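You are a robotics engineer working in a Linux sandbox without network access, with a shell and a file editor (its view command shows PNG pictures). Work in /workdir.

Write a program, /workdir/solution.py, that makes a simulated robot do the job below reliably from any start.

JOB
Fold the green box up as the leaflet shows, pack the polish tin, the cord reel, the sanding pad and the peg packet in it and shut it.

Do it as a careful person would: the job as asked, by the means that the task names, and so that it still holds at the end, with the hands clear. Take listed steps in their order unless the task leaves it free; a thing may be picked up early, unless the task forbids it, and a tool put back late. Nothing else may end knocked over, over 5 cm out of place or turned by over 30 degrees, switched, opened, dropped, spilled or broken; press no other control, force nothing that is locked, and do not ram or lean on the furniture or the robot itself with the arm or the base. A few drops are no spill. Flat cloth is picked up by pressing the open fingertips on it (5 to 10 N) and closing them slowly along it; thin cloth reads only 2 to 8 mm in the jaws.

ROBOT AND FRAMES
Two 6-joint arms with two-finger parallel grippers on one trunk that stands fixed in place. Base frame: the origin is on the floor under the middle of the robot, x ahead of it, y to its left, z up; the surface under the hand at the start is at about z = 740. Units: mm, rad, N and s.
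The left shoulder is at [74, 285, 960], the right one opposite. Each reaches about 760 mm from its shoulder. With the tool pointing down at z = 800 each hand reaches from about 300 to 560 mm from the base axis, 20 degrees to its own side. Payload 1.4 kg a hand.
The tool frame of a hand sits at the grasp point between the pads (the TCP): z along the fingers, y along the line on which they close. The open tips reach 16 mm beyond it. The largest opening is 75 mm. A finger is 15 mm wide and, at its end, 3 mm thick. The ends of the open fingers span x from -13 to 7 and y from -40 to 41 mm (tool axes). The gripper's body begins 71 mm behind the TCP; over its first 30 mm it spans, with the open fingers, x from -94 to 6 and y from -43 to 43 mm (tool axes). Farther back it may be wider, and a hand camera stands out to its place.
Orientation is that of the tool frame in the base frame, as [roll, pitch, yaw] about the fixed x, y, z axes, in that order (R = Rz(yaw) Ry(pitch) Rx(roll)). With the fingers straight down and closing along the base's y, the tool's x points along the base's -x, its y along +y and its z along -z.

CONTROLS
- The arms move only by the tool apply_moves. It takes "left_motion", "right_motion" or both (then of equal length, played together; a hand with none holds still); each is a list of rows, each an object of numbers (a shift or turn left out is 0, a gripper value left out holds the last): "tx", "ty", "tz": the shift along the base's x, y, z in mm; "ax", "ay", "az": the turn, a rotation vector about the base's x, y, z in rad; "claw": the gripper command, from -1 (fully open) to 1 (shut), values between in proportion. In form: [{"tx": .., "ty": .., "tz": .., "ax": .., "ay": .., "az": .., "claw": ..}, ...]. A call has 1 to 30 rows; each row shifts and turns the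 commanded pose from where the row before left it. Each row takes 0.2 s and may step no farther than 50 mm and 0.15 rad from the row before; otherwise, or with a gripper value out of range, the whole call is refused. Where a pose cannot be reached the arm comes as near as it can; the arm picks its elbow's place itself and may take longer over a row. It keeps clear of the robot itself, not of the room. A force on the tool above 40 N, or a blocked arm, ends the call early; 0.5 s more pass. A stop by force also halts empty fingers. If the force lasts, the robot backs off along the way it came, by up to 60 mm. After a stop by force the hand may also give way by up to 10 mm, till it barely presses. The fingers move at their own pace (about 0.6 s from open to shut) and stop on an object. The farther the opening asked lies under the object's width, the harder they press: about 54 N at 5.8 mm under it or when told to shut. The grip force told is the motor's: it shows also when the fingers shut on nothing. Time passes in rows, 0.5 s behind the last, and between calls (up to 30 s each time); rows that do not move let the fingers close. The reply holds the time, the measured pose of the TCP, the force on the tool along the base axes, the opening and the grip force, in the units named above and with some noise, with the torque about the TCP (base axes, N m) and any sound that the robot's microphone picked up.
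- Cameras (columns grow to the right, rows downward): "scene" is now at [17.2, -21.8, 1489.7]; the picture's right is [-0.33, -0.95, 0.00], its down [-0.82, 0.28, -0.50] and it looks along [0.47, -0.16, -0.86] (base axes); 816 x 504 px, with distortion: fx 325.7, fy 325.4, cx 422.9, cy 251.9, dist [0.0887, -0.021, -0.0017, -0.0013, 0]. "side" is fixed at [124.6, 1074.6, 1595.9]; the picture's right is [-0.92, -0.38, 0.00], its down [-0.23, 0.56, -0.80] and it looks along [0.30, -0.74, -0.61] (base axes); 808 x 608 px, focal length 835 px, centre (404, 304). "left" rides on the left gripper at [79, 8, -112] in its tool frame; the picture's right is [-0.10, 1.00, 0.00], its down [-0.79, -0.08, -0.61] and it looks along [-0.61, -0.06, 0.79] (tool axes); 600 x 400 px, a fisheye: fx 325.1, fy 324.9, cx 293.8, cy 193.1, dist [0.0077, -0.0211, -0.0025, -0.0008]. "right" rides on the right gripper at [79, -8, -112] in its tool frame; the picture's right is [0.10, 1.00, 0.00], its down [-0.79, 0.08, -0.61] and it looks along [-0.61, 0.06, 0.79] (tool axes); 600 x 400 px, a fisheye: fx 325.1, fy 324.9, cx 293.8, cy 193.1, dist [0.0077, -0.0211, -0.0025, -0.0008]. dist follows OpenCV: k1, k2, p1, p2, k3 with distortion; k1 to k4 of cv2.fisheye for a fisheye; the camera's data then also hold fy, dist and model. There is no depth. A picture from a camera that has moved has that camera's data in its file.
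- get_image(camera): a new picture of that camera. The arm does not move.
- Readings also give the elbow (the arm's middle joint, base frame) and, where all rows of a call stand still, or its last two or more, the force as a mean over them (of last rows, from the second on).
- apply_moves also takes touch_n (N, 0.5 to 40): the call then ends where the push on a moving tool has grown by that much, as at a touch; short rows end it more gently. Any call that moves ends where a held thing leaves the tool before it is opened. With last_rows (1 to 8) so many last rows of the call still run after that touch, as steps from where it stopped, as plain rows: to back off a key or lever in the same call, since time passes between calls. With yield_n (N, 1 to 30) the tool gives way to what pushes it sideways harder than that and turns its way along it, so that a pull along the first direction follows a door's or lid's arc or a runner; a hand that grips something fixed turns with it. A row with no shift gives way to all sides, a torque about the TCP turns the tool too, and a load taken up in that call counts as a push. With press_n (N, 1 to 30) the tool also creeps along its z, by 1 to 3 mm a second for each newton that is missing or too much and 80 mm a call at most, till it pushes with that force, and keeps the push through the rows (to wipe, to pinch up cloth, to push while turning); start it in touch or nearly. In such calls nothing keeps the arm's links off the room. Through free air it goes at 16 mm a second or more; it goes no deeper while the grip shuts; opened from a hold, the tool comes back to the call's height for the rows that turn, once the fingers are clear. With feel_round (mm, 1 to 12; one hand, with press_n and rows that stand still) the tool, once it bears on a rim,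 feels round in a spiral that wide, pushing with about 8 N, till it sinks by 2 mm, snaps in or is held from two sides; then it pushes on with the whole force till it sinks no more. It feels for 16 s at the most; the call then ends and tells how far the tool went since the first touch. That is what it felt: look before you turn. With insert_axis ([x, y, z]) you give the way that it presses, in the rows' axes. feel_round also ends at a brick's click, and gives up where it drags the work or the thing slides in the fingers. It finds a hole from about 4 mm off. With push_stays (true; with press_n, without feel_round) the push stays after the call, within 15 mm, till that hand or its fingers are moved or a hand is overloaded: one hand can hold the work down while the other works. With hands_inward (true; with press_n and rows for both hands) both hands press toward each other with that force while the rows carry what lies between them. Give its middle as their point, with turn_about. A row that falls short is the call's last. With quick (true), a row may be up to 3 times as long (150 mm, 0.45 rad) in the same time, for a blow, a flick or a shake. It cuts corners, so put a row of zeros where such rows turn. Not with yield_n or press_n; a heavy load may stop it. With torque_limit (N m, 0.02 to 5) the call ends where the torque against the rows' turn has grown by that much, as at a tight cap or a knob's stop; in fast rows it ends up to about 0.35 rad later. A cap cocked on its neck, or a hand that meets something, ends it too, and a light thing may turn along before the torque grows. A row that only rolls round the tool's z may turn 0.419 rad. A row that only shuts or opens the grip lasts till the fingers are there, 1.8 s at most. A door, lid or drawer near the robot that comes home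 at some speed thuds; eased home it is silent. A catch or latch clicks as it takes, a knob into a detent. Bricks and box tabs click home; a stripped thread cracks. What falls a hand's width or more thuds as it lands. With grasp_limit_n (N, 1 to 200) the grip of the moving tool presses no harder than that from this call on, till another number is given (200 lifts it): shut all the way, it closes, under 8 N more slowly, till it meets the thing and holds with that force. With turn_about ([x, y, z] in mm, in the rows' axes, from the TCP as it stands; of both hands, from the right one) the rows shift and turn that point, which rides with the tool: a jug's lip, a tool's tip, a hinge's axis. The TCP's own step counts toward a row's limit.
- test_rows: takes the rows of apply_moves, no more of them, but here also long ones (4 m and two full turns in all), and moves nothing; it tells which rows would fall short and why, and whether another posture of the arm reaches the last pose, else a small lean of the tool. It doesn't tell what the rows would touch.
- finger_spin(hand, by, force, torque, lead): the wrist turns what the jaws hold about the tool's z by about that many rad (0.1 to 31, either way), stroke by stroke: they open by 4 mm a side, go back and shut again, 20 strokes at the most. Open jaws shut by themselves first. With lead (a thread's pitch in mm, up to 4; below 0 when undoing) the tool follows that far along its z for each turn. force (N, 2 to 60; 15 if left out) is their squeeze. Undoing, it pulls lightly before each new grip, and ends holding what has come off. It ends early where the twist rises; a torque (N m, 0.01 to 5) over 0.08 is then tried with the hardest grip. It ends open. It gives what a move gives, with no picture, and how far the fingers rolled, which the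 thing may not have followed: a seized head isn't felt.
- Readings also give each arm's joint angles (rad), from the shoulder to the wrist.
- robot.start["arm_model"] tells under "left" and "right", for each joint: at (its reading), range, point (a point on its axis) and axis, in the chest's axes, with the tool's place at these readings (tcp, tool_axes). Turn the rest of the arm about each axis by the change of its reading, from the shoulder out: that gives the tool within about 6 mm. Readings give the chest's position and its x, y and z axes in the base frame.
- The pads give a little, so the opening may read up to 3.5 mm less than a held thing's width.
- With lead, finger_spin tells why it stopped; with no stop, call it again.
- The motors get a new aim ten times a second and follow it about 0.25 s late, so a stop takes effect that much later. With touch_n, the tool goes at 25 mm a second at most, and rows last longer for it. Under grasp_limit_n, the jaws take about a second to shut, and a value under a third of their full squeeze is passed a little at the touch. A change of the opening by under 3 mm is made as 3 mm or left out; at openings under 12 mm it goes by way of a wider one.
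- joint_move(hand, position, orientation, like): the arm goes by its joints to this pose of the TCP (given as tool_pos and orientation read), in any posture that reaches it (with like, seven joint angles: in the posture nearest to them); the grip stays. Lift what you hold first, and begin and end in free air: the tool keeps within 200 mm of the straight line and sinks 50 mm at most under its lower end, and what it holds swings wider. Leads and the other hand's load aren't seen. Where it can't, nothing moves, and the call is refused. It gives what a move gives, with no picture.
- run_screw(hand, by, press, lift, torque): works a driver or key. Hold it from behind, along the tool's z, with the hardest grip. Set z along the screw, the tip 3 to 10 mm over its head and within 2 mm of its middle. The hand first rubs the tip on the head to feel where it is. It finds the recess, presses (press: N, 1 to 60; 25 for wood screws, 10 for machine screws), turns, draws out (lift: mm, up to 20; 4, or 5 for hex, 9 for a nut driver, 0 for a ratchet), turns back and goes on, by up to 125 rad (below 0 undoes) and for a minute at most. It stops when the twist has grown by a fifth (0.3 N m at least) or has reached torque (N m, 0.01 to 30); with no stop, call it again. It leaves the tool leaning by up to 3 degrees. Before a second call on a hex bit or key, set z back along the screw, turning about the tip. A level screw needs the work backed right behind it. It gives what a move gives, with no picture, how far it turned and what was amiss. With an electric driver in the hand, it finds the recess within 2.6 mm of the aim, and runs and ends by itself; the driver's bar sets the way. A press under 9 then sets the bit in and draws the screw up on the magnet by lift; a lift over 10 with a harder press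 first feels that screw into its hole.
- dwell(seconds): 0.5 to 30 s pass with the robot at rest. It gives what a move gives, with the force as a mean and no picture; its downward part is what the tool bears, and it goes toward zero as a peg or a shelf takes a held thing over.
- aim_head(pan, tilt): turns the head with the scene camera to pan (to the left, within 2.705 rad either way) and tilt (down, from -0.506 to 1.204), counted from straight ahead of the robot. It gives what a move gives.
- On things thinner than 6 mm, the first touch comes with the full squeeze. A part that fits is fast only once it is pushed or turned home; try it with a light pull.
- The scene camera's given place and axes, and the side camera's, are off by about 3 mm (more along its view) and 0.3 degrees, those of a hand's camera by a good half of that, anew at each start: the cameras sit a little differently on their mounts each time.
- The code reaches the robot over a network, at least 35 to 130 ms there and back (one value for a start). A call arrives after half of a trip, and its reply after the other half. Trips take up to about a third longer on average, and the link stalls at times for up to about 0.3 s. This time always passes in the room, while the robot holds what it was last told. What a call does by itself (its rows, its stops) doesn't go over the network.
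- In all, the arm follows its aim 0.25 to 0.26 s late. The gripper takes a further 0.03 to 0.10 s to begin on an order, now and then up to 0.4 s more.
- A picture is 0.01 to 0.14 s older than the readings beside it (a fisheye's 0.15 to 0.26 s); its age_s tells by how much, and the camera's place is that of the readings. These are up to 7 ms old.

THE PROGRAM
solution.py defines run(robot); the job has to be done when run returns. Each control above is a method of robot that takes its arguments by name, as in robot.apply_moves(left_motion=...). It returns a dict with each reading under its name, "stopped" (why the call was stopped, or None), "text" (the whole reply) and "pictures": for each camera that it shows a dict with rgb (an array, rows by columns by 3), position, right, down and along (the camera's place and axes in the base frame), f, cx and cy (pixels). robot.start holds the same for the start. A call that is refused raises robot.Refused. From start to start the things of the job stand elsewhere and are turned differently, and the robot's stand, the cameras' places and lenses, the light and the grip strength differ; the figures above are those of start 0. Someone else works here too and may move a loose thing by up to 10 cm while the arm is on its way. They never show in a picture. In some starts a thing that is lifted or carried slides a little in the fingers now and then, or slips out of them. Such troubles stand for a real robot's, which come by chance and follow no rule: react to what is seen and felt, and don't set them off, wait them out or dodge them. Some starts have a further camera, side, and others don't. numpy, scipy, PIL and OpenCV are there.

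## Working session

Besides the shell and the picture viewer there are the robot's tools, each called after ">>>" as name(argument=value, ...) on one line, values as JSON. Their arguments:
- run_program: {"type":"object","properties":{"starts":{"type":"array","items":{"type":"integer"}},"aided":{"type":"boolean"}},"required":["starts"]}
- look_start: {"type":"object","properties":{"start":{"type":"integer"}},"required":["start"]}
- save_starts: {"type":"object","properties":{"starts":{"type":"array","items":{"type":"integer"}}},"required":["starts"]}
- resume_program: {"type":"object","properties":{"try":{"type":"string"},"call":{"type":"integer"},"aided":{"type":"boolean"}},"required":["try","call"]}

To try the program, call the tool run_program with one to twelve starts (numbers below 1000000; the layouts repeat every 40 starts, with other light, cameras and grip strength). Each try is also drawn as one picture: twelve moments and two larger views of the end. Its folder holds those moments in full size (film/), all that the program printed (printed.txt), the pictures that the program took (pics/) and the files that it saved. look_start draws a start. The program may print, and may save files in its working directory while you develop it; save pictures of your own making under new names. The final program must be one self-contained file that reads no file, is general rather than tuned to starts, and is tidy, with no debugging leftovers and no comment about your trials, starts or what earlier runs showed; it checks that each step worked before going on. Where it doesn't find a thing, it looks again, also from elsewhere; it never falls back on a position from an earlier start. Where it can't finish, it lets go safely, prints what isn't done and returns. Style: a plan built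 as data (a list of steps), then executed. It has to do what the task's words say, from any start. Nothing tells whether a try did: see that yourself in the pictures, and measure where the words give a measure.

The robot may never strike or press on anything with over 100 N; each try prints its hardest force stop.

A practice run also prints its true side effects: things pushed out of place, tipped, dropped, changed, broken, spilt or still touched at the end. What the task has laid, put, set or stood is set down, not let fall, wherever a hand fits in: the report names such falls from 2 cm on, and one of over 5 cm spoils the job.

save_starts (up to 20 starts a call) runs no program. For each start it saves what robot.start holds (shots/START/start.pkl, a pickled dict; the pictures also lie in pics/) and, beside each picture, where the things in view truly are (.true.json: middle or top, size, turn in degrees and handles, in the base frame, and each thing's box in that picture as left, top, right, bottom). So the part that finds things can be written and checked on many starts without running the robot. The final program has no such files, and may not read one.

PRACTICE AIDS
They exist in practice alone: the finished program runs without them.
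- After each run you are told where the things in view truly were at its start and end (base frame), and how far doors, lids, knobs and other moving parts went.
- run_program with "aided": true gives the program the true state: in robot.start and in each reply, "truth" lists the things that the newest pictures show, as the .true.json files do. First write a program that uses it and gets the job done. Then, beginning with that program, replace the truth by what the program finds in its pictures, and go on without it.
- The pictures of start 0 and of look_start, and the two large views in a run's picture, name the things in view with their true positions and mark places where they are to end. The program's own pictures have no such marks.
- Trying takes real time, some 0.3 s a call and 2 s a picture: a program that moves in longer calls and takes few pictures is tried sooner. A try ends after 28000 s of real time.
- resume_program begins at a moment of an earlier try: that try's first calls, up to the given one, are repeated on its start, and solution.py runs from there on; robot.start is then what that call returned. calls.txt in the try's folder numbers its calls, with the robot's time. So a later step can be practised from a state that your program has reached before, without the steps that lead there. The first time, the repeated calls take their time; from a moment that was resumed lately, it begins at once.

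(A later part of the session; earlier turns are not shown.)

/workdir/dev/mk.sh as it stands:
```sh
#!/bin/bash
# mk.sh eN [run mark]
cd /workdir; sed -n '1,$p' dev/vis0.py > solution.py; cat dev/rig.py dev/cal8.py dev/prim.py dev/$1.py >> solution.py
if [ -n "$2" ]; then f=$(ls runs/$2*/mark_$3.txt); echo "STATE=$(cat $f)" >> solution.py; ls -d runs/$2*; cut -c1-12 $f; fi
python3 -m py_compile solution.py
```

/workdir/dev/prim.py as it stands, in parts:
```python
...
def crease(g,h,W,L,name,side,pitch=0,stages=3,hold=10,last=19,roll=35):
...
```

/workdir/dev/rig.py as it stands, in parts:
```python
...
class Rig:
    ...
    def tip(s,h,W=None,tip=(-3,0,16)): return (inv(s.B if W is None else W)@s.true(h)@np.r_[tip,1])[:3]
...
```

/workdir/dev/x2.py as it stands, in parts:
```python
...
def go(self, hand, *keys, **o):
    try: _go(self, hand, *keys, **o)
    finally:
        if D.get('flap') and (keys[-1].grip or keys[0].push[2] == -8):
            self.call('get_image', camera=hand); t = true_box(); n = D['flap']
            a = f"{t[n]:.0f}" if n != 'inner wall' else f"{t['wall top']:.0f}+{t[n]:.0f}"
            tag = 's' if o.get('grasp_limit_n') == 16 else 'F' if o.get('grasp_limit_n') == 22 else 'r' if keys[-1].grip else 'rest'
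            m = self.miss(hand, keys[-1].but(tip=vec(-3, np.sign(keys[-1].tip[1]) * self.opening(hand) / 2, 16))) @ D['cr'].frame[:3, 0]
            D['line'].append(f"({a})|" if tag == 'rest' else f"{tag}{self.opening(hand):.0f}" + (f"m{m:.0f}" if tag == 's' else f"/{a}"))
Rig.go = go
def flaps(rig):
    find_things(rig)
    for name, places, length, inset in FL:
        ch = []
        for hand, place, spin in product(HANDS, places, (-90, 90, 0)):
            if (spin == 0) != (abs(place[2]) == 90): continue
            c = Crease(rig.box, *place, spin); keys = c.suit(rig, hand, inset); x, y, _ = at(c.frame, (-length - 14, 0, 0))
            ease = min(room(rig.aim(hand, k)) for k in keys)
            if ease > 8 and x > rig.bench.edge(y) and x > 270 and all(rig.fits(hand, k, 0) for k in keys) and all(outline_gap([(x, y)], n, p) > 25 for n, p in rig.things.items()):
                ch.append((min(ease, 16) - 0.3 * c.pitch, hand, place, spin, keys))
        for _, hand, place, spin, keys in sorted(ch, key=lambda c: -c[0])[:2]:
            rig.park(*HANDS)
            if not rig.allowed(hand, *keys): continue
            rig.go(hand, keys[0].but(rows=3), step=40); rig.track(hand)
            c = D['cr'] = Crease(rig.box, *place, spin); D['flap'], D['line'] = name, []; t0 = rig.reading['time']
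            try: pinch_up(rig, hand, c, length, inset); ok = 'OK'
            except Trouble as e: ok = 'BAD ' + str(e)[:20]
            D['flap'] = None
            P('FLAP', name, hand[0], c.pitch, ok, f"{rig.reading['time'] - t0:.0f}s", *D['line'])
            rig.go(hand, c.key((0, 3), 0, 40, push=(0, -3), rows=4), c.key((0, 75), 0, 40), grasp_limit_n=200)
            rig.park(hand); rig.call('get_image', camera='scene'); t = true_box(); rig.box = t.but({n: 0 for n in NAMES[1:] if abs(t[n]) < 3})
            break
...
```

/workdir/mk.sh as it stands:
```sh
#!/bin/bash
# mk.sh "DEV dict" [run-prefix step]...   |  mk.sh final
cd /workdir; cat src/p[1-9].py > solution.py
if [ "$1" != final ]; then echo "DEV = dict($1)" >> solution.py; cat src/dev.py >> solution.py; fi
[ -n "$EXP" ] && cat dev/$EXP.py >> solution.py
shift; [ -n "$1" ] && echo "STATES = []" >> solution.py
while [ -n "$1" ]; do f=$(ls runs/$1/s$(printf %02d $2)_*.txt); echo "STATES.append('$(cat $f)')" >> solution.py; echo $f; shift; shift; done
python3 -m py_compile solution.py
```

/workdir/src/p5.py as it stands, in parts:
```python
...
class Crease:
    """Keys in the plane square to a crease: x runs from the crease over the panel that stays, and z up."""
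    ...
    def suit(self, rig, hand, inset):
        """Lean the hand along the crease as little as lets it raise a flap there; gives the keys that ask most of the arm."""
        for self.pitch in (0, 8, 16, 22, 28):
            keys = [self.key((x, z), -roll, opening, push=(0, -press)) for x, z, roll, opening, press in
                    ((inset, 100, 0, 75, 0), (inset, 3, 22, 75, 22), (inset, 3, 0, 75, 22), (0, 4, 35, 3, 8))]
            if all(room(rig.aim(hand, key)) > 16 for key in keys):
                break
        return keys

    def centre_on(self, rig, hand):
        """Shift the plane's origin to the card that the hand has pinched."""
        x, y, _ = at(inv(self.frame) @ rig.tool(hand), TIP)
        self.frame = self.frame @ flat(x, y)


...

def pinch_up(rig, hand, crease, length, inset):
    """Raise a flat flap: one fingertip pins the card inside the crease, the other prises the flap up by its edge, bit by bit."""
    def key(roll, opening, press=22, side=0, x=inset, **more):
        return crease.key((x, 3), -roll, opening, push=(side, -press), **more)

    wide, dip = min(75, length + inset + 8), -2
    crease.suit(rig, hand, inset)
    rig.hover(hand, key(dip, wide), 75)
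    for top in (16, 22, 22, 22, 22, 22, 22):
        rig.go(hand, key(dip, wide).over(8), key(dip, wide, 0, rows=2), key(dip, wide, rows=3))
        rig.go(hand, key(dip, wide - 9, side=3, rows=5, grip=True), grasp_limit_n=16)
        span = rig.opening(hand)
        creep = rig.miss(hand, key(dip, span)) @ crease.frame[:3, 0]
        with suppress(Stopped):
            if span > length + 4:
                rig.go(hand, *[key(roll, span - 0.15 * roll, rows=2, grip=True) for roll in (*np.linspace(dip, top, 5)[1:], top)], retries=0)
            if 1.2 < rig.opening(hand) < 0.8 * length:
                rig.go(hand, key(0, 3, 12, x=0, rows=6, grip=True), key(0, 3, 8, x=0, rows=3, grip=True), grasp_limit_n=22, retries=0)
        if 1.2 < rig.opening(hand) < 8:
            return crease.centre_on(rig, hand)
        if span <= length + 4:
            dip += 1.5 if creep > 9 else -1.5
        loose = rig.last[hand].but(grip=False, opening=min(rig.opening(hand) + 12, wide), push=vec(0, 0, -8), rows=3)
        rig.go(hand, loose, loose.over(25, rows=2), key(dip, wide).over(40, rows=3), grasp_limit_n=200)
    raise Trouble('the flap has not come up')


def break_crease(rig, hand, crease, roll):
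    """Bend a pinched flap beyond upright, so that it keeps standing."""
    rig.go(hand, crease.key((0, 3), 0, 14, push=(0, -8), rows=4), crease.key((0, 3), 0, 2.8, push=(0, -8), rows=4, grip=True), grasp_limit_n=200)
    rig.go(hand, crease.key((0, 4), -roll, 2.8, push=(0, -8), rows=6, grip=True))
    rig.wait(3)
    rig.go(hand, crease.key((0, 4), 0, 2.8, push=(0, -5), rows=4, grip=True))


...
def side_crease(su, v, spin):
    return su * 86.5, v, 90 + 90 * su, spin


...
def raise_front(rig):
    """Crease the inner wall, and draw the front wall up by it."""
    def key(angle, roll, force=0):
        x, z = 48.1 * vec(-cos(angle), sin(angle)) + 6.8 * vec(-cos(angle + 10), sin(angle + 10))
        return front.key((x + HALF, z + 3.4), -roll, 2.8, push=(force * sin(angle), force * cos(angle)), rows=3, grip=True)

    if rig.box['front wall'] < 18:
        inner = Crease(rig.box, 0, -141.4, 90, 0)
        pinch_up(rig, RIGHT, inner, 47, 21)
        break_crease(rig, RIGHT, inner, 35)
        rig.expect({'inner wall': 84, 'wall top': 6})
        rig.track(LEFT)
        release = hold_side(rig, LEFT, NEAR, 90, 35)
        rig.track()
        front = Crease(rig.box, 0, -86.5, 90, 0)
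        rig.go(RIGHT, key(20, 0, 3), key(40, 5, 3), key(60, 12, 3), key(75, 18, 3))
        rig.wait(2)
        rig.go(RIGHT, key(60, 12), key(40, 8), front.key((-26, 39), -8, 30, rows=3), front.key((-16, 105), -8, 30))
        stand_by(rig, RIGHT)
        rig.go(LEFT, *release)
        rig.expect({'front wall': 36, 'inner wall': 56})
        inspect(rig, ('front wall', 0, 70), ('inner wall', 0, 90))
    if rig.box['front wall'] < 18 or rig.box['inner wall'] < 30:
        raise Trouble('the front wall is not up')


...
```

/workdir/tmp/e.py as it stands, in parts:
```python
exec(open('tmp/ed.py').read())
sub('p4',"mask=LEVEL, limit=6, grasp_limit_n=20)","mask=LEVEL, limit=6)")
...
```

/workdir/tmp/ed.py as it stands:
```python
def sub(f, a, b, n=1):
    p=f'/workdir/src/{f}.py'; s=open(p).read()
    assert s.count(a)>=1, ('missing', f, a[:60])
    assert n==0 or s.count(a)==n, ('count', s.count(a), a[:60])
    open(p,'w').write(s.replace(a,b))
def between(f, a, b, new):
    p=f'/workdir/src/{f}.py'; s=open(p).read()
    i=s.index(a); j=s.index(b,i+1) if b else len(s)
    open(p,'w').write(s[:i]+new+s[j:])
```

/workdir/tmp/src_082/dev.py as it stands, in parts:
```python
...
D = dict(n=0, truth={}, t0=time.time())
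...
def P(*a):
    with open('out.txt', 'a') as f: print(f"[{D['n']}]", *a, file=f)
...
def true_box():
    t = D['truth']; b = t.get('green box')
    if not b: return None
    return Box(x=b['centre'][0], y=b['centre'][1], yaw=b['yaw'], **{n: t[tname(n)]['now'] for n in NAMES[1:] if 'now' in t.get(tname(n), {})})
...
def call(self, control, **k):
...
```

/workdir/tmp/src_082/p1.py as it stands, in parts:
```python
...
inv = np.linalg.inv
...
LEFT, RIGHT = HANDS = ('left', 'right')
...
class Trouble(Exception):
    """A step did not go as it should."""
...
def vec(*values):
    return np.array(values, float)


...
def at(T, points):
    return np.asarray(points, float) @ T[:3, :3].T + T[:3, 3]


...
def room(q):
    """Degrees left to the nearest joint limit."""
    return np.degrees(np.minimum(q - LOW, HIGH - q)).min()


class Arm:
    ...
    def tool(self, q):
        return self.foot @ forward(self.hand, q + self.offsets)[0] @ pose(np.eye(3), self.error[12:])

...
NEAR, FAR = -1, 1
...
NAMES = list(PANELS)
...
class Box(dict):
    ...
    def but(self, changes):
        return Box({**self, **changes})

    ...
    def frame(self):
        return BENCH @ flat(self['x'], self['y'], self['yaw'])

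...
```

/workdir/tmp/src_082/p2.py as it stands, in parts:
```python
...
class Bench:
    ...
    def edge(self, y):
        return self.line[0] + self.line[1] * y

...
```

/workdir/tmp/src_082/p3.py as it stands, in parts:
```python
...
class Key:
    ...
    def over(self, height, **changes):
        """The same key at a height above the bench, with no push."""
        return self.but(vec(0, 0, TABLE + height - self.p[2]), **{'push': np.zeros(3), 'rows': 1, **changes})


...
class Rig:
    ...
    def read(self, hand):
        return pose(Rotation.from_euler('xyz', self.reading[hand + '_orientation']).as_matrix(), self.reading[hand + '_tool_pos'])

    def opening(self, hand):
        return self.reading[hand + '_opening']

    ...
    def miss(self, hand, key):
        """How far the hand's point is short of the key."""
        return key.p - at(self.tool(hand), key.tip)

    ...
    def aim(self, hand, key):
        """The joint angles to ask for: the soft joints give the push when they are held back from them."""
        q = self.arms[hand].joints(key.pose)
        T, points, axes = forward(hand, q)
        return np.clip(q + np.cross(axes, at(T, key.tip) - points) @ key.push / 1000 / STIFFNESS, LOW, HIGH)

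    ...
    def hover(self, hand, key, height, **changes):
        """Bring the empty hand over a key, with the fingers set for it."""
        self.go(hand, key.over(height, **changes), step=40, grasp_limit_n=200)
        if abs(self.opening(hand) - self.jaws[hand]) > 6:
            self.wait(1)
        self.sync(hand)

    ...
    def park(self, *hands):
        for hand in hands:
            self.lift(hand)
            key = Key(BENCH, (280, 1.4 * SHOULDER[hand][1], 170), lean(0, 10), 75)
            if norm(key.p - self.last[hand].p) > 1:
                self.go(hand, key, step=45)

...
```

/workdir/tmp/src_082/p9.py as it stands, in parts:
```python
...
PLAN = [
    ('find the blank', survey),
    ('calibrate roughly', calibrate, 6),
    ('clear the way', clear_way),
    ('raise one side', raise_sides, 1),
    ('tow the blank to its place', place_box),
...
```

```bash
cd /workdir && python3 - <<'E'
exec(open('tmp/ed.py').read())
between('p5','def pinch_up(','def break_crease(','''def pinch_up(rig, hand, crease, length, inset, tops=(18, 24)):
    """Raise a flat flap: one fingertip pins the card inside the crease, the other works the flap up from its edge."""
    def key(roll, opening, press=22, side=0, x=None, **more):
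        return crease.key((inset if x is None else x, 3), -roll, opening, push=(side, -press), **more)

    def level():
        """Stand on each fingertip in turn, to learn at which roll both bear."""
        heights = []
        for stand in (crease.key((inset - wide, 0), 7, wide, -1, (0, -18)), key(3, wide, 18)):
            rig.go(hand, stand.but(push=np.zeros(3), rows=2), stand.but(rows=3), stand.but(rows=1))
            heights.append(at(rig.tool(hand), stand.tip)[2])
        return np.degrees((heights[0] - heights[1]) / wide) - 0.8

    def squeeze():
        rig.go(hand, key(dip, wide, 0, rows=2), key(dip, wide, rows=3))
        rig.go(hand, key(dip, wide - 9, side=3, rows=5, grip=True), grasp_limit_n=16)
        return rig.opening(hand)

    def prise(top):
        span = squeeze()
        if span > length + 4:
            rig.go(hand, *[key(roll, span - 0.15 * roll, 22 - roll / 7, rows=2, grip=True) for roll in (*np.linspace(dip, top, 5)[1:], top)], retries=0)

    def rock_shut():
        spans = [squeeze()]
        while spans[-1] > 0.6 * length and len(spans) < 10 and rig.miss(hand, key(dip, spans[-1])) @ crease.frame[:3, 0] < inset + 3:
            rig.go(hand, key(dip, spans[-1] - 4, side=2, pitch=13 * (-1) ** len(spans), rows=4, grip=True), retries=0)
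            spans.append(rig.opening(hand))

    wide = min(75, length + inset + 8)
    crease.suit(rig, hand, inset)
    rig.hover(hand, key(-4, wide), 75)
    rig.go(hand, key(-4, wide).over(10))
    dip = level()
    for stage in (*tops, None, tops[-1], None, tops[-1], None):
        with suppress(Stopped):
            prise(stage) if stage else rock_shut()
            if 1.2 < rig.opening(hand) < 0.7 * length:
                rig.go(hand, key(0, 3, 14, x=0, rows=6, grip=True), key(0, 3, 10, x=0, rows=3, grip=True), grasp_limit_n=22, retries=0)
        if 1.2 < rig.opening(hand) < 8:
            return crease.centre_on(rig, hand)
        loose = rig.last[hand].but(grip=False, opening=min(rig.opening(hand) + 12, wide), push=vec(0, 0, -8), rows=3)
        rig.go(hand, loose, loose.over(25, rows=2), key(dip, wide).over(40, rows=3), key(dip, wide).over(8), grasp_limit_n=200)
    raise Trouble('the flap has not come up')


''')
sub('p5',"(inset, 3, 22, 75, 22), (inset, 3, 0, 75, 22),","(inset, 3, 24, 75, 20), (inset, 3, 0, 75, 22),")
sub('p5',"pinch_up(rig, RIGHT, inner, 47, 21)","pinch_up(rig, RIGHT, inner, 47, 21, (29, 29))")
s=open('dev/x2.py').read()
s=s.replace("try: pinch_up(rig, hand, c, length, inset)","try: pinch_up(rig, hand, c, length, inset, *[(29, 29)] * (name == 'inner wall'))")
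s=s.replace("keys[0].push[2] == -8","abs(keys[0].push[2] + 8) < 0.01").replace("else 'r' if keys[-1].grip","else 'k' if len(keys) == 1 else 'r' if keys[-1].grip")
s=s.replace("""(f"m{m:.0f}" if tag == 's' else f"/{a}"))""","""(f"m{m:.0f}" if tag == 's' else f"/{a}"))\n            if len(D['line']) == 1: D['line'].insert(0, f"dip{np.degrees(np.arcsin(keys[-1].R[2, 1] * -np.sign(keys[-1].tip[1]))):.1f}")""")
open('dev/x2.py','w').write(s)
E
EXP=x2 ./mk.sh "cheat=1"
```

```text
(no output)
```

>>> run_program(starts=[43,50,75,56,59], aided=true)

```text
start 43: the program ran to its end; ended at 379 s after 279 calls; force stops 0; side effects: none; picture: runs/087_start43/film.png
truly, at the start (base frame, mm): green box middle [389.0, 83.0, 741.0], turned 12.0 degrees; polish tin middle [288.0, -312.0, 750.0], turned -24.0 degrees; green box inside top [389.0, 85.0, 743.0], turned 12.0 degrees; cord reel middle [212.0, -73.0, 751.0], turned 159.0 degrees; sanding pad middle [358.0, -189.0, 750.0], turned 105.0 degrees; peg packet middle [473.0, -190.0, 750.0], turned 149.0 degrees; green box left side middle [281.0, 61.0, 741.0], turned to 0.0 degrees (shut 90.0, open 0.0); green box left front ear middle [303.0, -49.0, 741.0], turned to -0.0 degrees (shut 90.0, open 0.0); green box left back ear middle [258.0, 169.0, 741.0], turned to 0.0 degrees (shut 90.0, open 0.0); green box front wall middle [411.0, -25.0, 741.0], turned to -0.0 degrees (shut 90.0, open 0.0); green box inner wall middle [422.0, -79.0, 741.0], turned to 0.0 degrees (shut 90.0, open 0.0); green box wall top middle [417.0, -52.0, 741.0], turned to -0.0 degrees (shut 90.0, open 0.0); green box back wall middle [366.0, 192.0, 741.0], turned to -0.0 degrees (shut 90.0, open 0.0); green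 box right side middle [497.0, 106.0, 741.0], turned to 0.0 degrees (shut 90.0, open 0.0); green box left lid wing middle [246.0, 278.0, 741.0], turned to 0.0 degrees (shut 90.0, open 0.0); green box right front ear middle [520.0, -5.0, 741.0], turned to -0.0 degrees (shut 90.0, open 0.0)
truly, at the end (base frame, mm): green box middle [408.0, 54.0, 742.0], turned 11.0 degrees; polish tin middle [288.0, -312.0, 750.0], turned -24.0 degrees; green box inside top [408.0, 56.0, 743.0], turned 11.0 degrees; cord reel middle [212.0, -73.0, 751.0], turned 159.0 degrees; sanding pad middle [358.0, -189.0, 750.0], turned 105.0 degrees; peg packet middle [473.0, -190.0, 750.0], turned 149.0 degrees; green box lid flap middle [347.0, 359.0, 756.0], turned to 47.4 degrees (shut 90.0, open 0.0); green box left lid wing middle [266.0, 250.0, 742.0], turned to 0.5 degrees (shut 90.0, open 0.0); green box lid middle [366.0, 266.0, 742.0], turned to -0.0 degrees (shut 90.0, open 0.0); green box right lid wing middle [458.0, 288.0, 755.0], turned to 48.0 degrees (shut 90.0, open 0.0); green box back wall middle [386.0, 163.0, 742.0], turned to 0.0 degrees (shut 90.0, open 0.0); green box left back ear middle [278.0, 141.0, 742.0], turned to 0.3 degrees (shut 90.0, open 0.0); green work shorts middle [402.0, -714.0, 768.0], its own corners (two of the hem, then the upper outer ends) [[459.0, -660.0, 741.0], [440.0, -809.0, 741.0], [394.0, -749.0, 764.0], [337.0, -576.0, 742.0]], the middle of its top edge [405.0, -635.0, 766.0], 22% lying open; green box right back ear middle [495.0, 184.0, 742.0], turned to 0.4 degrees (shut 90.0, open 0.0); green box left front ear middle [322.0, -78.0, 742.0], turned to 0.2 degrees (shut 90.0, open 0.0); green box inner wall middle [440.0, -108.0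, 743.0], turned to -1.1 degrees (shut 90.0, open 0.0)
truly, parts that move: green box left side turns from 90 (shut) to 0 (open) degrees: 0 at the start, 0 to 0.3 on the way, 0.2 at the end; green box left front ear turns from 90 (shut) to 0 (open) degrees: -0 at the start, -0 to 0.2 on the way, 0.2 at the end; green box left back ear turns from 90 (shut) to 0 (open) degrees: 0 at the start, 0 to 0.3 on the way, 0.3 at the end; green box front wall turns from 90 (shut) to 0 (open) degrees: -0 at the start, -0.7 to 0.1 on the way, 0 at the end; green box inner wall turns from 90 (shut) to 0 (open) degrees: 0 at the start, -1.9 to 0 on the way, -1.1 at the end; green box wall top turns from 90 (shut) to 0 (open) degrees: -0 at the start, -0 to 3.6 on the way, 3.5 at the end; green box back wall turns from 90 (shut) to 0 (open) degrees: -0 at the start, -0.3 to 0.1 on the way, 0 at the end; green box right side turns from 90 (shut) to 0 (open) degrees: 0 at the start, -0.2 to 0.9 on the way, 0.1 at the end

start 50: the program ran to its end; ended at 323 s after 251 calls; force stops 0; side effects: none; picture: runs/087_start50/film.png
truly, at the start (base frame, mm): green box middle [390.0, 202.0, 741.0], turned 34.0 degrees; polish tin middle [468.0, -122.0, 750.0], turned 16.0 degrees; green box inside top [389.0, 203.0, 743.0], turned 34.0 degrees; cord reel middle [533.0, -21.0, 751.0], turned -89.0 degrees; sanding pad middle [536.0, -206.0, 750.0], turned -151.0 degrees; peg packet middle [385.0, -238.0, 750.0], turned 121.0 degrees; green box left side middle [298.0, 140.0, 741.0], turned to 0.0 degrees (shut 90.0, open 0.0); green box left front ear middle [361.0, 47.0, 741.0], turned to -0.0 degrees (shut 90.0, open 0.0); green box left back ear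 middle [237.0, 231.0, 741.0], turned to 0.0 degrees (shut 90.0, open 0.0); green box front wall middle [452.0, 110.0, 741.0], turned to -0.0 degrees (shut 90.0, open 0.0); green box wall top middle [467.0, 88.0, 741.0], turned to -0.0 degrees (shut 90.0, open 0.0); green box inner wall middle [482.0, 65.0, 741.0], turned to -0.0 degrees (shut 90.0, open 0.0); green box back wall middle [328.0, 294.0, 741.0], turned to -0.0 degrees (shut 90.0, open 0.0); green work shorts middle [502.0, -614.0, 768.0], its own corners (two of the hem, then the upper outer ends) [[559.0, -560.0, 741.0], [540.0, -709.0, 741.0], [494.0, -649.0, 764.0], [437.0, -476.0, 742.0]], the middle of its top edge [505.0, -535.0, 766.0], 22% lying open; green box left lid wing middle [183.0, 327.0, 741.0], turned to 0.0 degrees (shut 90.0, open 0.0); green box right side middle [481.0, 264.0, 741.0], turned to 0.0 degrees (shut 90.0, open 0.0)
truly, at the end (base frame, mm): green box middle [377.0, 221.0, 742.0], turned 34.0 degrees; polish tin middle [468.0, -122.0, 750.0], turned 16.0 degrees; green box inside top [376.0, 222.0, 743.0], turned 34.0 degrees; cord reel middle [533.0, -21.0, 751.0], turned -89.0 degrees; sanding pad middle [536.0, -206.0, 750.0], turned -151.0 degrees; peg packet middle [385.0, -238.0, 750.0], turned 121.0 degrees; green box lid middle [256.0, 400.0, 741.0], turned to 0.0 degrees (shut 90.0, open 0.0); green box right lid wing middle [338.0, 459.0, 742.0], turned to 0.0 degrees (shut 90.0, open 0.0); green box lid flap middle [200.0, 484.0, 742.0], turned to 0.2 degrees (shut 90.0, open 0.0); green box right back ear middle [401.0, 370.0, 758.0], turned to 0.2 degrees (shut 90.0, open 0.0); green box back wall middle [315.0, 312.0, 741.0], turned to -0.0 degrees (shut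 90.0, open 0.0); green box left lid wing middle [171.0, 346.0, 741.0], turned to -0.0 degrees (shut 90.0, open 0.0); green box left back ear middle [230.0, 254.0, 759.0], turned to 0.1 degrees (shut 90.0, open 0.0); green box right side middle [463.0, 279.0, 758.0], turned to 43.4 degrees (shut 90.0, open 0.0); green box left side middle [291.0, 163.0, 759.0], turned to 45.6 degrees (shut 90.0, open 0.0); green work shorts middle [502.0, -614.0, 768.0], its own corners (two of the hem, then the upper outer ends) [[559.0, -560.0, 741.0], [540.0, -709.0, 741.0], [494.0, -649.0, 764.0], [437.0, -476.0, 742.0]], the middle of its top edge [505.0, -535.0, 766.0], 22% lying open
truly, parts that move: green box left side turns from 90 (shut) to 0 (open) degrees: 0 at the start, 0 to 87.6 on the way, 45.6 at the end; green box left front ear turns from 90 (shut) to 0 (open) degrees: -0 at the start, -0 to 0.3 on the way, 0.3 at the end; green box left back ear turns from 90 (shut) to 0 (open) degrees: 0 at the start, 0 to 0.2 on the way, 0.1 at the end; green box front wall turns from 90 (shut) to 0 (open) degrees: -0 at the start, -0.4 to 0.6 on the way, 0.3 at the end; green box wall top turns from 90 (shut) to 0 (open) degrees: -0 at the start, -0 to 27.6 on the way, 11.4 at the end; green box inner wall turns from 90 (shut) to 0 (open) degrees: -0 at the start, -0.7 to 66.2 on the way, 32.5 at the end; green box back wall turns from 90 (shut) to 0 (open) degrees: -0 at the start, -0.1 to 0.2 on the way, -0 at the end; green box left lid wing turns from 90 (shut) to 0 (open) degrees: 0 at the start, 0 to 0 on the way, -0 at the end

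start 75: the program ran to its end; ended at 449 s after 353 calls; force stops 0; side effects: none; picture: runs/087_start75/film.png
truly, at the start (base frame, mm): green box middle [418.0, 223.0, 741.0], turned -11.0 degrees; polish tin middle [318.0, -3.0, 750.0], turned -22.0 degrees; green box inside top [418.0, 225.0, 743.0], turned -11.0 degrees; cord reel middle [444.0, -160.0, 751.0], turned -72.0 degrees; sanding pad middle [490.0, -70.0, 750.0], turned 8.0 degrees; peg packet middle [400.0, -39.0, 750.0], turned 90.0 degrees; green box left side middle [309.0, 244.0, 741.0], turned to 0.0 degrees (shut 90.0, open 0.0); green box left front ear middle [288.0, 134.0, 741.0], turned to -0.0 degrees (shut 90.0, open 0.0); green box left back ear middle [330.0, 352.0, 741.0], turned to 0.0 degrees (shut 90.0, open 0.0); green box front wall middle [397.0, 114.0, 741.0], turned to -0.0 degrees (shut 90.0, open 0.0); green box back wall middle [439.0, 332.0, 741.0], turned to -0.0 degrees (shut 90.0, open 0.0); green box wall top middle [391.0, 87.0, 741.0], turned to -0.0 degrees (shut 90.0, open 0.0); green work shorts middle [452.0, -564.0, 768.0], its own corners (two of the hem, then the upper outer ends) [[509.0, -510.0, 741.0], [490.0, -659.0, 741.0], [444.0, -599.0, 764.0], [387.0, -426.0, 742.0]], the middle of its top edge [455.0, -485.0, 766.0], 22% lying open; green box inner wall middle [386.0, 61.0, 741.0], turned to 0.0 degrees (shut 90.0, open 0.0); green box right side middle [526.0, 202.0, 741.0], turned to 0.0 degrees (shut 90.0, open 0.0); green box left lid wing middle [361.0, 458.0, 741.0], turned to 0.0 degrees (shut 90.0, open 0.0)
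truly, at the end (base frame, mm): green box middle [390.0, 219.0, 742.0], turned -6.0 degrees; polish tin middle [318.0, -3.0, 750.0], turned -22.0 degrees; green box inside top [391.0, 221.0, 743.0], turned -6.0 degrees; cord reel middle [444.0, -160.0, 751.0], turned -72.0 degrees; sanding pad middle [490.0, -70.0, 750.0], turned 8.0 degrees; peg packet middle [400.0, -39.0, 750.0], turned 90.0 degrees; green box left back ear middle [300.0, 340.0, 758.0], turned to 0.2 degrees (shut 90.0, open 0.0); green box left lid wing middle [315.0, 448.0, 742.0], turned to 2.9 degrees (shut 90.0, open 0.0); green box lid middle [414.0, 434.0, 741.0], turned to 0.0 degrees (shut 90.0, open 0.0); green box back wall middle [403.0, 329.0, 742.0], turned to -0.0 degrees (shut 90.0, open 0.0); green box lid flap middle [425.0, 528.0, 756.0], turned to 47.3 degrees (shut 90.0, open 0.0); green box left side middle [287.0, 230.0, 758.0], turned to 44.4 degrees (shut 90.0, open 0.0); green work shorts middle [452.0, -564.0, 768.0], its own corners (two of the hem, then the upper outer ends) [[509.0, -510.0, 741.0], [490.0, -659.0, 741.0], [444.0, -599.0, 764.0], [387.0, -426.0, 742.0]], the middle of its top edge [455.0, -485.0, 766.0], 22% lying open; green box right lid wing middle [515.0, 426.0, 742.0], turned to 0.9 degrees (shut 90.0, open 0.0); green box right back ear middle [506.0, 317.0, 758.0], turned to 0.2 degrees (shut 90.0, open 0.0); green box left front ear middle [275.0, 119.0, 758.0], turned to 0.2 degrees (shut 90.0, open 0.0)
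truly, parts that move: green box left side turns from 90 (shut) to 0 (open) degrees: 0 at the start, 0 to 88.7 on the way, 44.4 at the end; green box left front ear turns from 90 (shut) to 0 (open) degrees: -0 at the start, -0 to 0.3 on the way, 0.2 at the end; green box left back ear turns from 90 (shut) to 0 (open) degrees: 0 at the start, 0 to 0.3 on the way, 0.2 at the end; green box front wall turns from 90 (shut) to 0 (open) degrees: -0 at the start, -0.2 to 0.4 on the way, 0.3 at the end; green box back wall turns from 90 (shut) to 0 (open) degrees: -0 at the start, -0.2 to 0.3 on the way, -0 at the end; green box wall top turns from 90 (shut) to 0 (open) degrees: -0 at the start, -0 to 85.8 on the way, 43.5 at the end; green box inner wall turns from 90 (shut) to 0 (open) degrees: 0 at the start, -1.2 to 14.7 on the way, 3 at the end; green box right side turns from 90 (shut) to 0 (open) degrees: 0 at the start, 0 to 87.1 on the way, 43.5 at the end

start 56: the program ran to its end; ended at 290 s after 236 calls; force stops 3, the hardest at 43 N; side effects: none; picture: runs/087_start56/film.png
truly, at the start (base frame, mm): green box middle [333.0, 174.0, 741.0], turned -13.0 degrees; polish tin middle [330.0, -79.0, 750.0], turned 138.0 degrees; green box inside top [333.0, 176.0, 743.0], turned -13.0 degrees; cord reel middle [392.0, -190.0, 751.0], turned -136.0 degrees; sanding pad middle [490.0, -65.0, 750.0], turned -12.0 degrees; peg packet middle [615.0, -132.0, 750.0], turned -173.0 degrees; green box front wall middle [307.0, 66.0, 741.0], turned to -0.0 degrees (shut 90.0, open 0.0); green box wall top middle [301.0, 40.0, 741.0], turned to -0.0 degrees (shut 90.0, open 0.0); green box inner wall middle [295.0, 14.0, 741.0], turned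 to 0.0 degrees (shut 90.0, open 0.0); green box left side middle [225.0, 200.0, 741.0], turned to 0.0 degrees (shut 90.0, open 0.0); green box left front ear middle [199.0, 91.0, 741.0], turned to -0.0 degrees (shut 90.0, open 0.0); green box right side middle [441.0, 149.0, 741.0], turned to 0.0 degrees (shut 90.0, open 0.0); green box right front ear middle [414.0, 39.0, 741.0], turned to -0.0 degrees (shut 90.0, open 0.0); green box back wall middle [359.0, 282.0, 741.0], turned to -0.0 degrees (shut 90.0, open 0.0); green box left back ear middle [251.0, 307.0, 741.0], turned to 0.0 degrees (shut 90.0, open 0.0); green box right back ear middle [466.0, 256.0, 741.0], turned to 0.0 degrees (shut 90.0, open 0.0)
truly, at the end (base frame, mm): green box middle [304.0, 186.0, 742.0], turned -17.0 degrees; polish tin middle [330.0, -79.0, 750.0], turned 138.0 degrees; green box inside top [304.0, 188.0, 743.0], turned -17.0 degrees; cord reel middle [392.0, -190.0, 751.0], turned -136.0 degrees; sanding pad middle [490.0, -65.0, 750.0], turned -12.0 degrees; peg packet middle [615.0, -132.0, 750.0], turned -173.0 degrees; green box left lid wing middle [271.0, 425.0, 742.0], turned to 0.2 degrees (shut 90.0, open 0.0); green box lid middle [366.0, 393.0, 741.0], turned to 0.0 degrees (shut 90.0, open 0.0); green box left back ear middle [230.0, 323.0, 742.0], turned to 0.2 degrees (shut 90.0, open 0.0); green box lid flap middle [394.0, 484.0, 756.0], turned to 46.1 degrees (shut 90.0, open 0.0); green box back wall middle [336.0, 292.0, 741.0], turned to -0.0 degrees (shut 90.0, open 0.0); green box right lid wing middle [458.0, 368.0, 755.0], turned to 46.3 degrees (shut 90.0, open 0.0); green box right back ear middle [435.0, 261.0, 758.0], turned to 0.2 degrees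 (shut 90.0, open 0.0); green box left side middle [198.0, 218.0, 742.0], turned to 0.3 degrees (shut 90.0, open 0.0); green work shorts middle [452.0, -614.0, 768.0], its own corners (two of the hem, then the upper outer ends) [[509.0, -560.0, 741.0], [490.0, -709.0, 741.0], [444.0, -649.0, 764.0], [387.0, -476.0, 742.0]], the middle of its top edge [455.0, -535.0, 766.0], 22% lying open; green box right side middle [403.0, 156.0, 758.0], turned to 43.6 degrees (shut 90.0, open 0.0)
truly, parts that move: green box front wall turns from 90 (shut) to 0 (open) degrees: -0 at the start, -2.2 to 0.3 on the way, 0.1 at the end; green box wall top turns from 90 (shut) to 0 (open) degrees: -0 at the start, -0 to 29.1 on the way, 10.2 at the end; green box inner wall turns from 90 (shut) to 0 (open) degrees: 0 at the start, -0.8 to 17.7 on the way, 4.3 at the end; green box left side turns from 90 (shut) to 0 (open) degrees: 0 at the start, 0 to 0.3 on the way, 0.3 at the end; green box left front ear turns from 90 (shut) to 0 (open) degrees: -0 at the start, -0 to 0.2 on the way, 0.2 at the end; green box right side turns from 90 (shut) to 0 (open) degrees: 0 at the start, 0 to 86.2 on the way, 43.6 at the end; green box right front ear turns from 90 (shut) to 0 (open) degrees: -0 at the start, -0 to 0.3 on the way, 0.2 at the end; green box back wall turns from 90 (shut) to 0 (open) degrees: -0 at the start, -0.1 to 0.2 on the way, -0 at the end

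start 59: the program ran to its end; ended at 263 s after 214 calls; force stops 0; side effects: none; picture: runs/087_start59/film.png
truly, at the start (base frame, mm): green box middle [510.0, 169.0, 741.0], turned 41.0 degrees; polish tin middle [374.0, -257.0, 750.0], turned 79.0 degrees; green box inside top [508.0, 170.0, 743.0], turned 41.0 degrees; cord reel middle [411.0, -99.0, 751.0], turned 162.0 degrees; sanding pad middle [503.0, -72.0, 750.0], turned -147.0 degrees; peg packet middle [644.0, -217.0, 750.0], turned 66.0 degrees; green box left back ear middle [354.0, 178.0, 741.0], turned to 0.0 degrees (shut 90.0, open 0.0); green box left side middle [427.0, 95.0, 741.0], turned to 0.0 degrees (shut 90.0, open 0.0); green box left lid wing middle [289.0, 266.0, 741.0], turned to 0.0 degrees (shut 90.0, open 0.0); green box back wall middle [436.0, 252.0, 741.0], turned to -0.0 degrees (shut 90.0, open 0.0); green box lid middle [366.0, 331.0, 741.0], turned to -0.0 degrees (shut 90.0, open 0.0); green box left front ear middle [501.0, 11.0, 741.0], turned to -0.0 degrees (shut 90.0, open 0.0); green box lid flap middle [299.0, 406.0, 741.0], turned to 0.0 degrees (shut 90.0, open 0.0); green box front wall middle [583.0, 86.0, 741.0], turned to -0.0 degrees (shut 90.0, open 0.0); green box right back ear middle [519.0, 324.0, 741.0], turned to 0.0 degrees (shut 90.0, open 0.0); green box right lid wing middle [440.0, 400.0, 741.0], turned to 0.0 degrees (shut 90.0, open 0.0)
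truly, at the end (base frame, mm): green box middle [519.0, 186.0, 742.0], turned 43.0 degrees; polish tin middle [374.0, -257.0, 750.0], turned 79.0 degrees; green box inside top [517.0, 188.0, 743.0], turned 43.0 degrees; cord reel middle [411.0, -99.0, 751.0], turned 162.0 degrees; sanding pad middle [503.0, -72.0, 750.0], turned -147.0 degrees; peg packet middle [644.0, -217.0, 750.0], turned 66.0 degrees; green box lid flap middle [302.0, 418.0, 742.0], turned to 0.3 degrees (shut 90.0, open 0.0); green box lid middle [371.0, 344.0, 741.0], turned to 0.0 degrees (shut 90.0, open 0.0); green box left lid wing middle [295.0, 278.0, 742.0], turned to 0.2 degrees (shut 90.0, open 0.0); green box right lid wing middle [438.0, 411.0, 755.0], turned to 47.6 degrees (shut 90.0, open 0.0); green box back wall middle [443.0, 267.0, 742.0], turned to -0.0 degrees (shut 90.0, open 0.0); green box left back ear middle [369.0, 198.0, 760.0], turned to 0.1 degrees (shut 90.0, open 0.0); green box right back ear middle [524.0, 342.0, 742.0], turned to 0.8 degrees (shut 90.0, open 0.0); green box left side middle [444.0, 117.0, 760.0], turned to 51.5 degrees (shut 90.0, open 0.0); green work shorts middle [552.0, -664.0, 768.0], its own corners (two of the hem, then the upper outer ends) [[609.0, -610.0, 741.0], [590.0, -759.0, 741.0], [544.0, -699.0, 764.0], [487.0, -526.0, 742.0]], the middle of its top edge [555.0, -585.0, 766.0], 22% lying open; green box right side middle [600.0, 262.0, 742.0], turned to 0.3 degrees (shut 90.0, open 0.0)
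truly, parts that move: green box left back ear turns from 90 (shut) to 0 (open) degrees: 0 at the start, 0 to 0.1 on the way, 0.1 at the end; green box left side turns from 90 (shut) to 0 (open) degrees: 0 at the start, 0 to 98.5 on the way, 51.5 at the end; green box left lid wing turns from 90 (shut) to 0 (open) degrees: 0 at the start, 0 to 0.2 on the way, 0.2 at the end; green box back wall turns from 90 (shut) to 0 (open) degrees: -0 at the start, -0.1 to 0.3 on the way, -0 at the end; green box lid turns from 90 (shut) to 0 (open) degrees: -0 at the start, -0.3 to 0.1 on the way, 0 at the end; green box left front ear turns from 90 (shut) to 0 (open) degrees: -0 at the start, -0 to 0.4 on the way, 0.3 at the end; green box lid flap turns from 90 (shut) to 0 (open) degrees: 0 at the start, 0 to 0.3 on the way, 0.3 at the end; green box front wall turns from 90 (shut) to 0 (open) degrees: -0 at the start, -0 to 0.6 on the way, 0.4 at the end
```

```bash
cd /workdir && for d in runs/087_*; do echo "-- $d"; grep -E "FLAP|TEXT|TROUBLE|CRASH|Error" $d/out.txt | sed 's/the flap has not com//; s/ (the readings.*//' | cut -c1-420; done
```

```text
-- runs/087_start43
[120] FLAP inner wall r 8 BAD  93s dip-2.2 s60m7 r18/3+-1 F0/3+-1 (3+-1)| s55m12 r0/3+-2 (3+-2)| s56m12 k39/1+-1 k11/1+-1 F0/3+-1 (3+-1)| s44m18 (3+-1)| s52m14 k36/1+-1 k17/1+-1 F0/4+-1 (3+-1)| s59m10 r16/3+-2 F0/3+-2 (3+-2)| s60m11 k20/2+-0 F0/4+-0 (3+-0)|
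[201] FLAP far side l 8 BAD  101s dip-2.9 s68m-1 r17/0 F0/0 (0)| s59m8 r5/0 F0/0 (0)| s56m9 k34/0 k10/0 F0/0 (0)| s60m6 r11/0 F0/0 (-0)| s58m7 k38/0 k16/0 F0/0 (-0)| s60m5 r12/0 F0/0 (-0)| s60m6 k44/0 k7/0 F0/0 (-0)|
[240] FLAP far wing l 0 OK 40s dip-3.3 s56m7 r31/2 (2)| s59m8 r39/16 (16)| s55m8 k48/21 k40/38 k32/52 k7/90 F2/89
[275] FLAP tuck l 0 OK 36s dip-2.4 s65m-0 r50/30 (12)| s64m1 r40/42 (24)| s54m2 k42/53 k18/87 F2/88
-- runs/087_start50
[94] FLAP inner wall l 0 OK 49s dip-3.0 s66m4 r44/6+-1 (6+-1)| s66m4 r49/27+11 (9+0)| s57m4 k51/10+1 k50/12+4 k49/12+5 k46/15+9 k45/16+11 k40/21+15 k34/24+24 k19/24+44 F3/22+66
[133] FLAP far side l 0 OK 39s dip-3.5 s64m1 r50/8 (8)| s66m1 r48/34 (18)| s58m4 k53/20 k48/31 k42/42 k28/61 F2/87
[172] FLAP near side l 0 OK 39s dip-1.9 s68m5 r66/28 (8)| s69m5 r52/32 (19)| s59m8 k56/25 k51/35 k43/49 k14/84 F2/88
[247] FLAP far wing l 28 BAD  87s dip-3.6 s62m5 r28/0 F0/0 (-0)| s38m22 (-0)| s56m12 k32/0 k13/0 F0/0 (-0)| s50m15 r0/0 (-0)| s46m16 k30/0 k8/0 F0/0 (-0)| s53m12 r7/0 F0/0 (-0)| s53m11 k36/0 k12/0 F0/0 (-0)|
-- runs/087_start56
[79]   TEXT left hand out of reach: row 4 (row 4: the arm would meet the robot's body; short by 11.0 mm and 0.07 rad)
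[81]   TEXT stopped in row 4 (left hand): the arm was blocked (hand on something outside)
[97]   TEXT left hand out of reach: row 4 (row 4: the arm would meet the robot's body; short by 10.0 mm and 0.07 rad)
[99]   TEXT stopped in row 4 (left hand): the force on the tool passed its limit at 43 N
[115]   TEXT left hand out of reach: row 4 (row 4: the arm would meet the robot's body; short by 9.0 mm and 0.052 rad)
[117]   TEXT stopped in row 4 (left hand): the force on the tool passed its limit at 42 N
[120] FLAP inner wall l 0 BAD  77s dip-2.3 s68m-1 r44/6+-1 (6+-1)| s68m1 r52/28+11 (11+1)| s56m3 k51/11+2 k50/14+4 k45/12+2 (8+2)| s55m4 r49/25+16 (11+0)| s64m1 k55/10+0 k54/12+2 k51/11+2 (11+2)| s56m5 r52/29+18 (10+2)| s59m5 k54/10+3 k52/14+6 k47/9+7 (8+4)|
[159] FLAP far side l 0 OK 37s dip-3.2 s62m5 r55/28 (9)| s56m6 r44/36 (14)| s57m5 k45/17 k41/29 k37/38 k28/53 F2/86
[196] FLAP far wing l 0 OK 35s dip-3.2 s62m2 r54/32 (11)| s60m2 r46/46 (22)| s53m6 k45/30 k32/52 k19/74 F2/88
[209]   TEXT stopped in row 5 (left hand): the force on the tool passed its limit at 40 N
[232] FLAP tuck l 0 OK 36s dip-3.3 s61m4 r52/32 (12)| s60m4 r38/40 (24)| s54m5 k44/28 k22/66 F2/87
-- runs/087_start59
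[123] FLAP far side l 16 BAD  87s dip-2.5 s67m-1 r43/0 (0)| s71m-3 r43/0 (-0)| s62m3 k36/0 k21/0 F0/0 (-0)| s63m2 r19/0 F0/0 (-0)| s60m3 k44/0 k28/0 F0/0 (-0)| s62m1 r6/0 F0/0 (-0)| s60m1 k44/0 k29/0 F0/0 (0)|
[173] FLAP near side l 8 OK 50s dip-2.5 s65m6 r58/27 (8)| s68m3 r55/43 (18)| s69m2 k67/20 k61/31 k53/42 k38/62 k19/85 F15/89 (47)| s61m4 r23/98 F3/89
[210] FLAP far wing l 0 OK 37s dip-2.9 s61m2 r40/9 (9)| s63m1 r36/33 (22)| s57m3 k45/23 k25/60 k3/89 F3/89
-- runs/087_start75
[90] FLAP inner wall l 0 OK 43s dip-2.5 s66m2 r42/5+-1 (5+-1)| s69m1 r23/9+0 F0/9+0 (9+0)| s73m-1 k68/10+1 k65/14+3 k60/16+4 k44/31+14 k12/68+15 F3/86+4
[131] FLAP far side l 0 OK 40s dip-3.7 s60m6 r39/6 (6)| s57m8 r38/10 (10)| s52m9 k46/15 k44/22 k41/27 k36/40 k23/59 F3/87
[170] FLAP near side l 0 OK 37s dip-2.1 s65m6 r46/5 (5)| s71m3 r47/17 (17)| s66m5 k59/22 k51/36 k42/51 k25/72 F3/89
[241] FLAP far wing l 16 BAD  83s dip-3.4 s61m-0 r30/0 (0)| s65m-1 r30/0 (0)| s47m12 k32/0 k15/0 F0/0 (0)| s66m-1 r31/0 (-0)| s54m10 k34/0 k19/0 F0/0 (0)| s66m-1 r35/0 (-0)| s38m18 k19/0 F0/0 (0)|
[314] FLAP near wing l 8 BAD  83s dip-1.8 s65m3 r37/3 (1)| s57m12 r13/3 F0/3 (2)| s53m13 k38/0 k19/3 F0/3 (1)| s56m11 r0/3 (3)| s56m13 k40/0 k19/3 F0/3 (3)| s38m22 (2)| s55m13 k37/2 k19/3 F0/3 (3)|
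[349] FLAP tuck l 0 OK 36s dip-3.1 s63m-0 r48/30 (11)| s62m-0 r38/43 (24)| s56m3 k36/52 k14/88 F3/87
```

```bash
cd /workdir && cat > dev/x3.py <<'E'

def trial(rig):
    hand, name, length, inset = LEFT, 'far side', 48, 20
    rig.park(RIGHT)
    for pitch, yaw, dip in [(16, 0, -2), (16, 7, -2), (16, -7, -2), (16, 7, -3), (16, -7, -3), (16, 14, -2), (16, -14, -2), (16, 7, -1), (16, -7, -1), (8, 0, -2), (8, 7, -2), (8, -7, -2)]:
        rig.call('get_image', camera='scene'); rig.box = true_box().but({n: 0 for n in NAMES[1:]})
        best = max((min(room(rig.aim(hand, k)) for k in Crease(rig.box, *side_crease(FAR, v, s)).suit(rig, hand, inset)), v, s) for v in (0, -40) for s in (-90, 90)) if 'b' not in D else D['b']
        D['b'] = best
        crease = Crease(rig.box, *side_crease(FAR, best[1], best[2] + yaw), pitch)
        def key(roll, opening, press=22, x=inset, side=0, **more):
            return crease.key((x, 3), -roll, opening, push=(side, -press), **more)
        def st():
            rig.call('get_image', camera='left'); o = rig.opening(hand)
            m = rig.miss(hand, key(0, o)) @ crease.frame[:3, :3]
            return f"o{o:.1f} g{rig.reading[hand + '_gripper_force']:.0f} m{m[0]:.1f},{m[2]:.1f} A{true_box()[name]:.1f} |"
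        out = []
        rig.hover(hand, key(dip, 75), 25)
        rig.go(hand, key(dip, 75).over(8), key(dip, 75, 0, rows=2), key(dip, 75, rows=3))
        rig.go(hand, key(dip, 66, rows=5, grip=True, side=3), grasp_limit_n=16)
        out.append(st())
        with suppress(Trouble): rig.go(hand, key(4, rig.opening(hand), rows=3, grip=True), retries=0)
        out.append(st())
        k = key(0, 75); a, b = at(inv(crease.frame) @ k.pose, [(-10, -k.tip[1], 16), (5, -k.tip[1], 16)]); low, high = (a, b) if a[2] < b[2] else (b, a)
        P('T', best[1:], pitch, yaw, dip, f'lowlead {low[0] - high[0]:.1f}', *out)
        loose = rig.last[hand].but(grip=False, opening=min(rig.opening(hand) + 12, 75), push=vec(0, 0, -8), rows=3)
        rig.go(hand, loose, loose.over(25, rows=2), grasp_limit_n=200)
PLAN[2:] = [('trial', trial)]
E
EXP=x3 ./mk.sh "cheat=1" 087_start59 2
```

```text
runs/087_start59/s02_49.txt
```

>>> resume_program(try="087_start59", call=49, aided=true)

```text
start 59: the program ran to its end; ended at 160 s after 83 calls; force stops 0; side effects: kit box right side is still touched; picture: runs/088_start59/film.png
truly, at the start (base frame, mm): green box middle [510.0, 169.0, 741.0], turned 41.0 degrees; polish tin middle [374.0, -257.0, 750.0], turned 79.0 degrees; green box inside top [508.0, 170.0, 743.0], turned 41.0 degrees; cord reel middle [411.0, -99.0, 751.0], turned 162.0 degrees; sanding pad middle [503.0, -72.0, 750.0], turned -147.0 degrees; peg packet middle [644.0, -217.0, 750.0], turned 66.0 degrees; green box left back ear middle [354.0, 178.0, 741.0], turned to 0.0 degrees (shut 90.0, open 0.0); green box left side middle [427.0, 95.0, 741.0], turned to 0.0 degrees (shut 90.0, open 0.0); green box left lid wing middle [289.0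, 266.0, 741.0], turned to 0.0 degrees (shut 90.0, open 0.0); green box back wall middle [436.0, 252.0, 741.0], turned to -0.0 degrees (shut 90.0, open 0.0); green box lid middle [366.0, 331.0, 741.0], turned to -0.0 degrees (shut 90.0, open 0.0); green box left front ear middle [501.0, 11.0, 741.0], turned to -0.0 degrees (shut 90.0, open 0.0); green box lid flap middle [299.0, 406.0, 741.0], turned to 0.0 degrees (shut 90.0, open 0.0); green box front wall middle [583.0, 86.0, 741.0], turned to -0.0 degrees (shut 90.0, open 0.0); green box right back ear middle [519.0, 324.0, 741.0], turned to 0.0 degrees (shut 90.0, open 0.0); green box right lid wing middle [440.0, 400.0, 741.0], turned to 0.0 degrees (shut 90.0, open 0.0)
truly, at the end (base frame, mm): green box middle [520.0, 173.0, 742.0], turned 41.0 degrees; polish tin middle [374.0, -257.0, 750.0], turned 79.0 degrees; green box inside top [519.0, 175.0, 743.0], turned 41.0 degrees; cord reel middle [411.0, -99.0, 751.0], turned 162.0 degrees; sanding pad middle [503.0, -72.0, 750.0], turned -147.0 degrees; peg packet middle [644.0, -217.0, 750.0], turned 66.0 degrees; green box right side middle [604.0, 246.0, 741.0], turned to -0.1 degrees (shut 90.0, open 0.0); green box right back ear middle [531.0, 329.0, 742.0], turned to 1.3 degrees (shut 90.0, open 0.0); green box back wall middle [447.0, 257.0, 741.0], turned to 0.1 degrees (shut 90.0, open 0.0); green box right front ear middle [677.0, 161.0, 742.0], turned to 0.3 degrees (shut 90.0, open 0.0); green box front wall middle [593.0, 90.0, 742.0], turned to 0.2 degrees (shut 90.0, open 0.0); green box right lid wing middle [452.0, 405.0, 742.0], turned to 0.1 degrees (shut 90.0, open 0.0); green box wall top middle [611.0, 69.0, 742.0], turned to -0.0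 degrees (shut 90.0, open 0.0); green box left side middle [436.0, 101.0, 742.0], turned to 0.1 degrees (shut 90.0, open 0.0); green box lid middle [378.0, 337.0, 742.0], turned to -0.0 degrees (shut 90.0, open 0.0); green box left back ear middle [364.0, 184.0, 742.0], turned to 0.0 degrees (shut 90.0, open 0.0)
truly, parts that move: green box left back ear turns from 90 (shut) to 0 (open) degrees: 0 at the start, 0 to 0 on the way, 0 at the end; green box left side turns from 90 (shut) to 0 (open) degrees: 0 at the start, 0 to 0.1 on the way, 0.1 at the end; green box left lid wing turns from 90 (shut) to 0 (open) degrees: 0 at the start, 0 to 0 on the way, 0 at the end; green box back wall turns from 90 (shut) to 0 (open) degrees: -0 at the start, -0 to 0.1 on the way, 0.1 at the end; green box lid turns from 90 (shut) to 0 (open) degrees: -0 at the start, -0.1 to -0 on the way, -0 at the end; green box left front ear turns from 90 (shut) to 0 (open) degrees: -0 at the start, -0 to -0 on the way, -0 at the end; green box lid flap turns from 90 (shut) to 0 (open) degrees: 0 at the start, 0 to 0 on the way, 0 at the end; green box front wall turns from 90 (shut) to 0 (open) degrees: -0 at the start, -0 to 0.2 on the way, 0.2 at the end
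```

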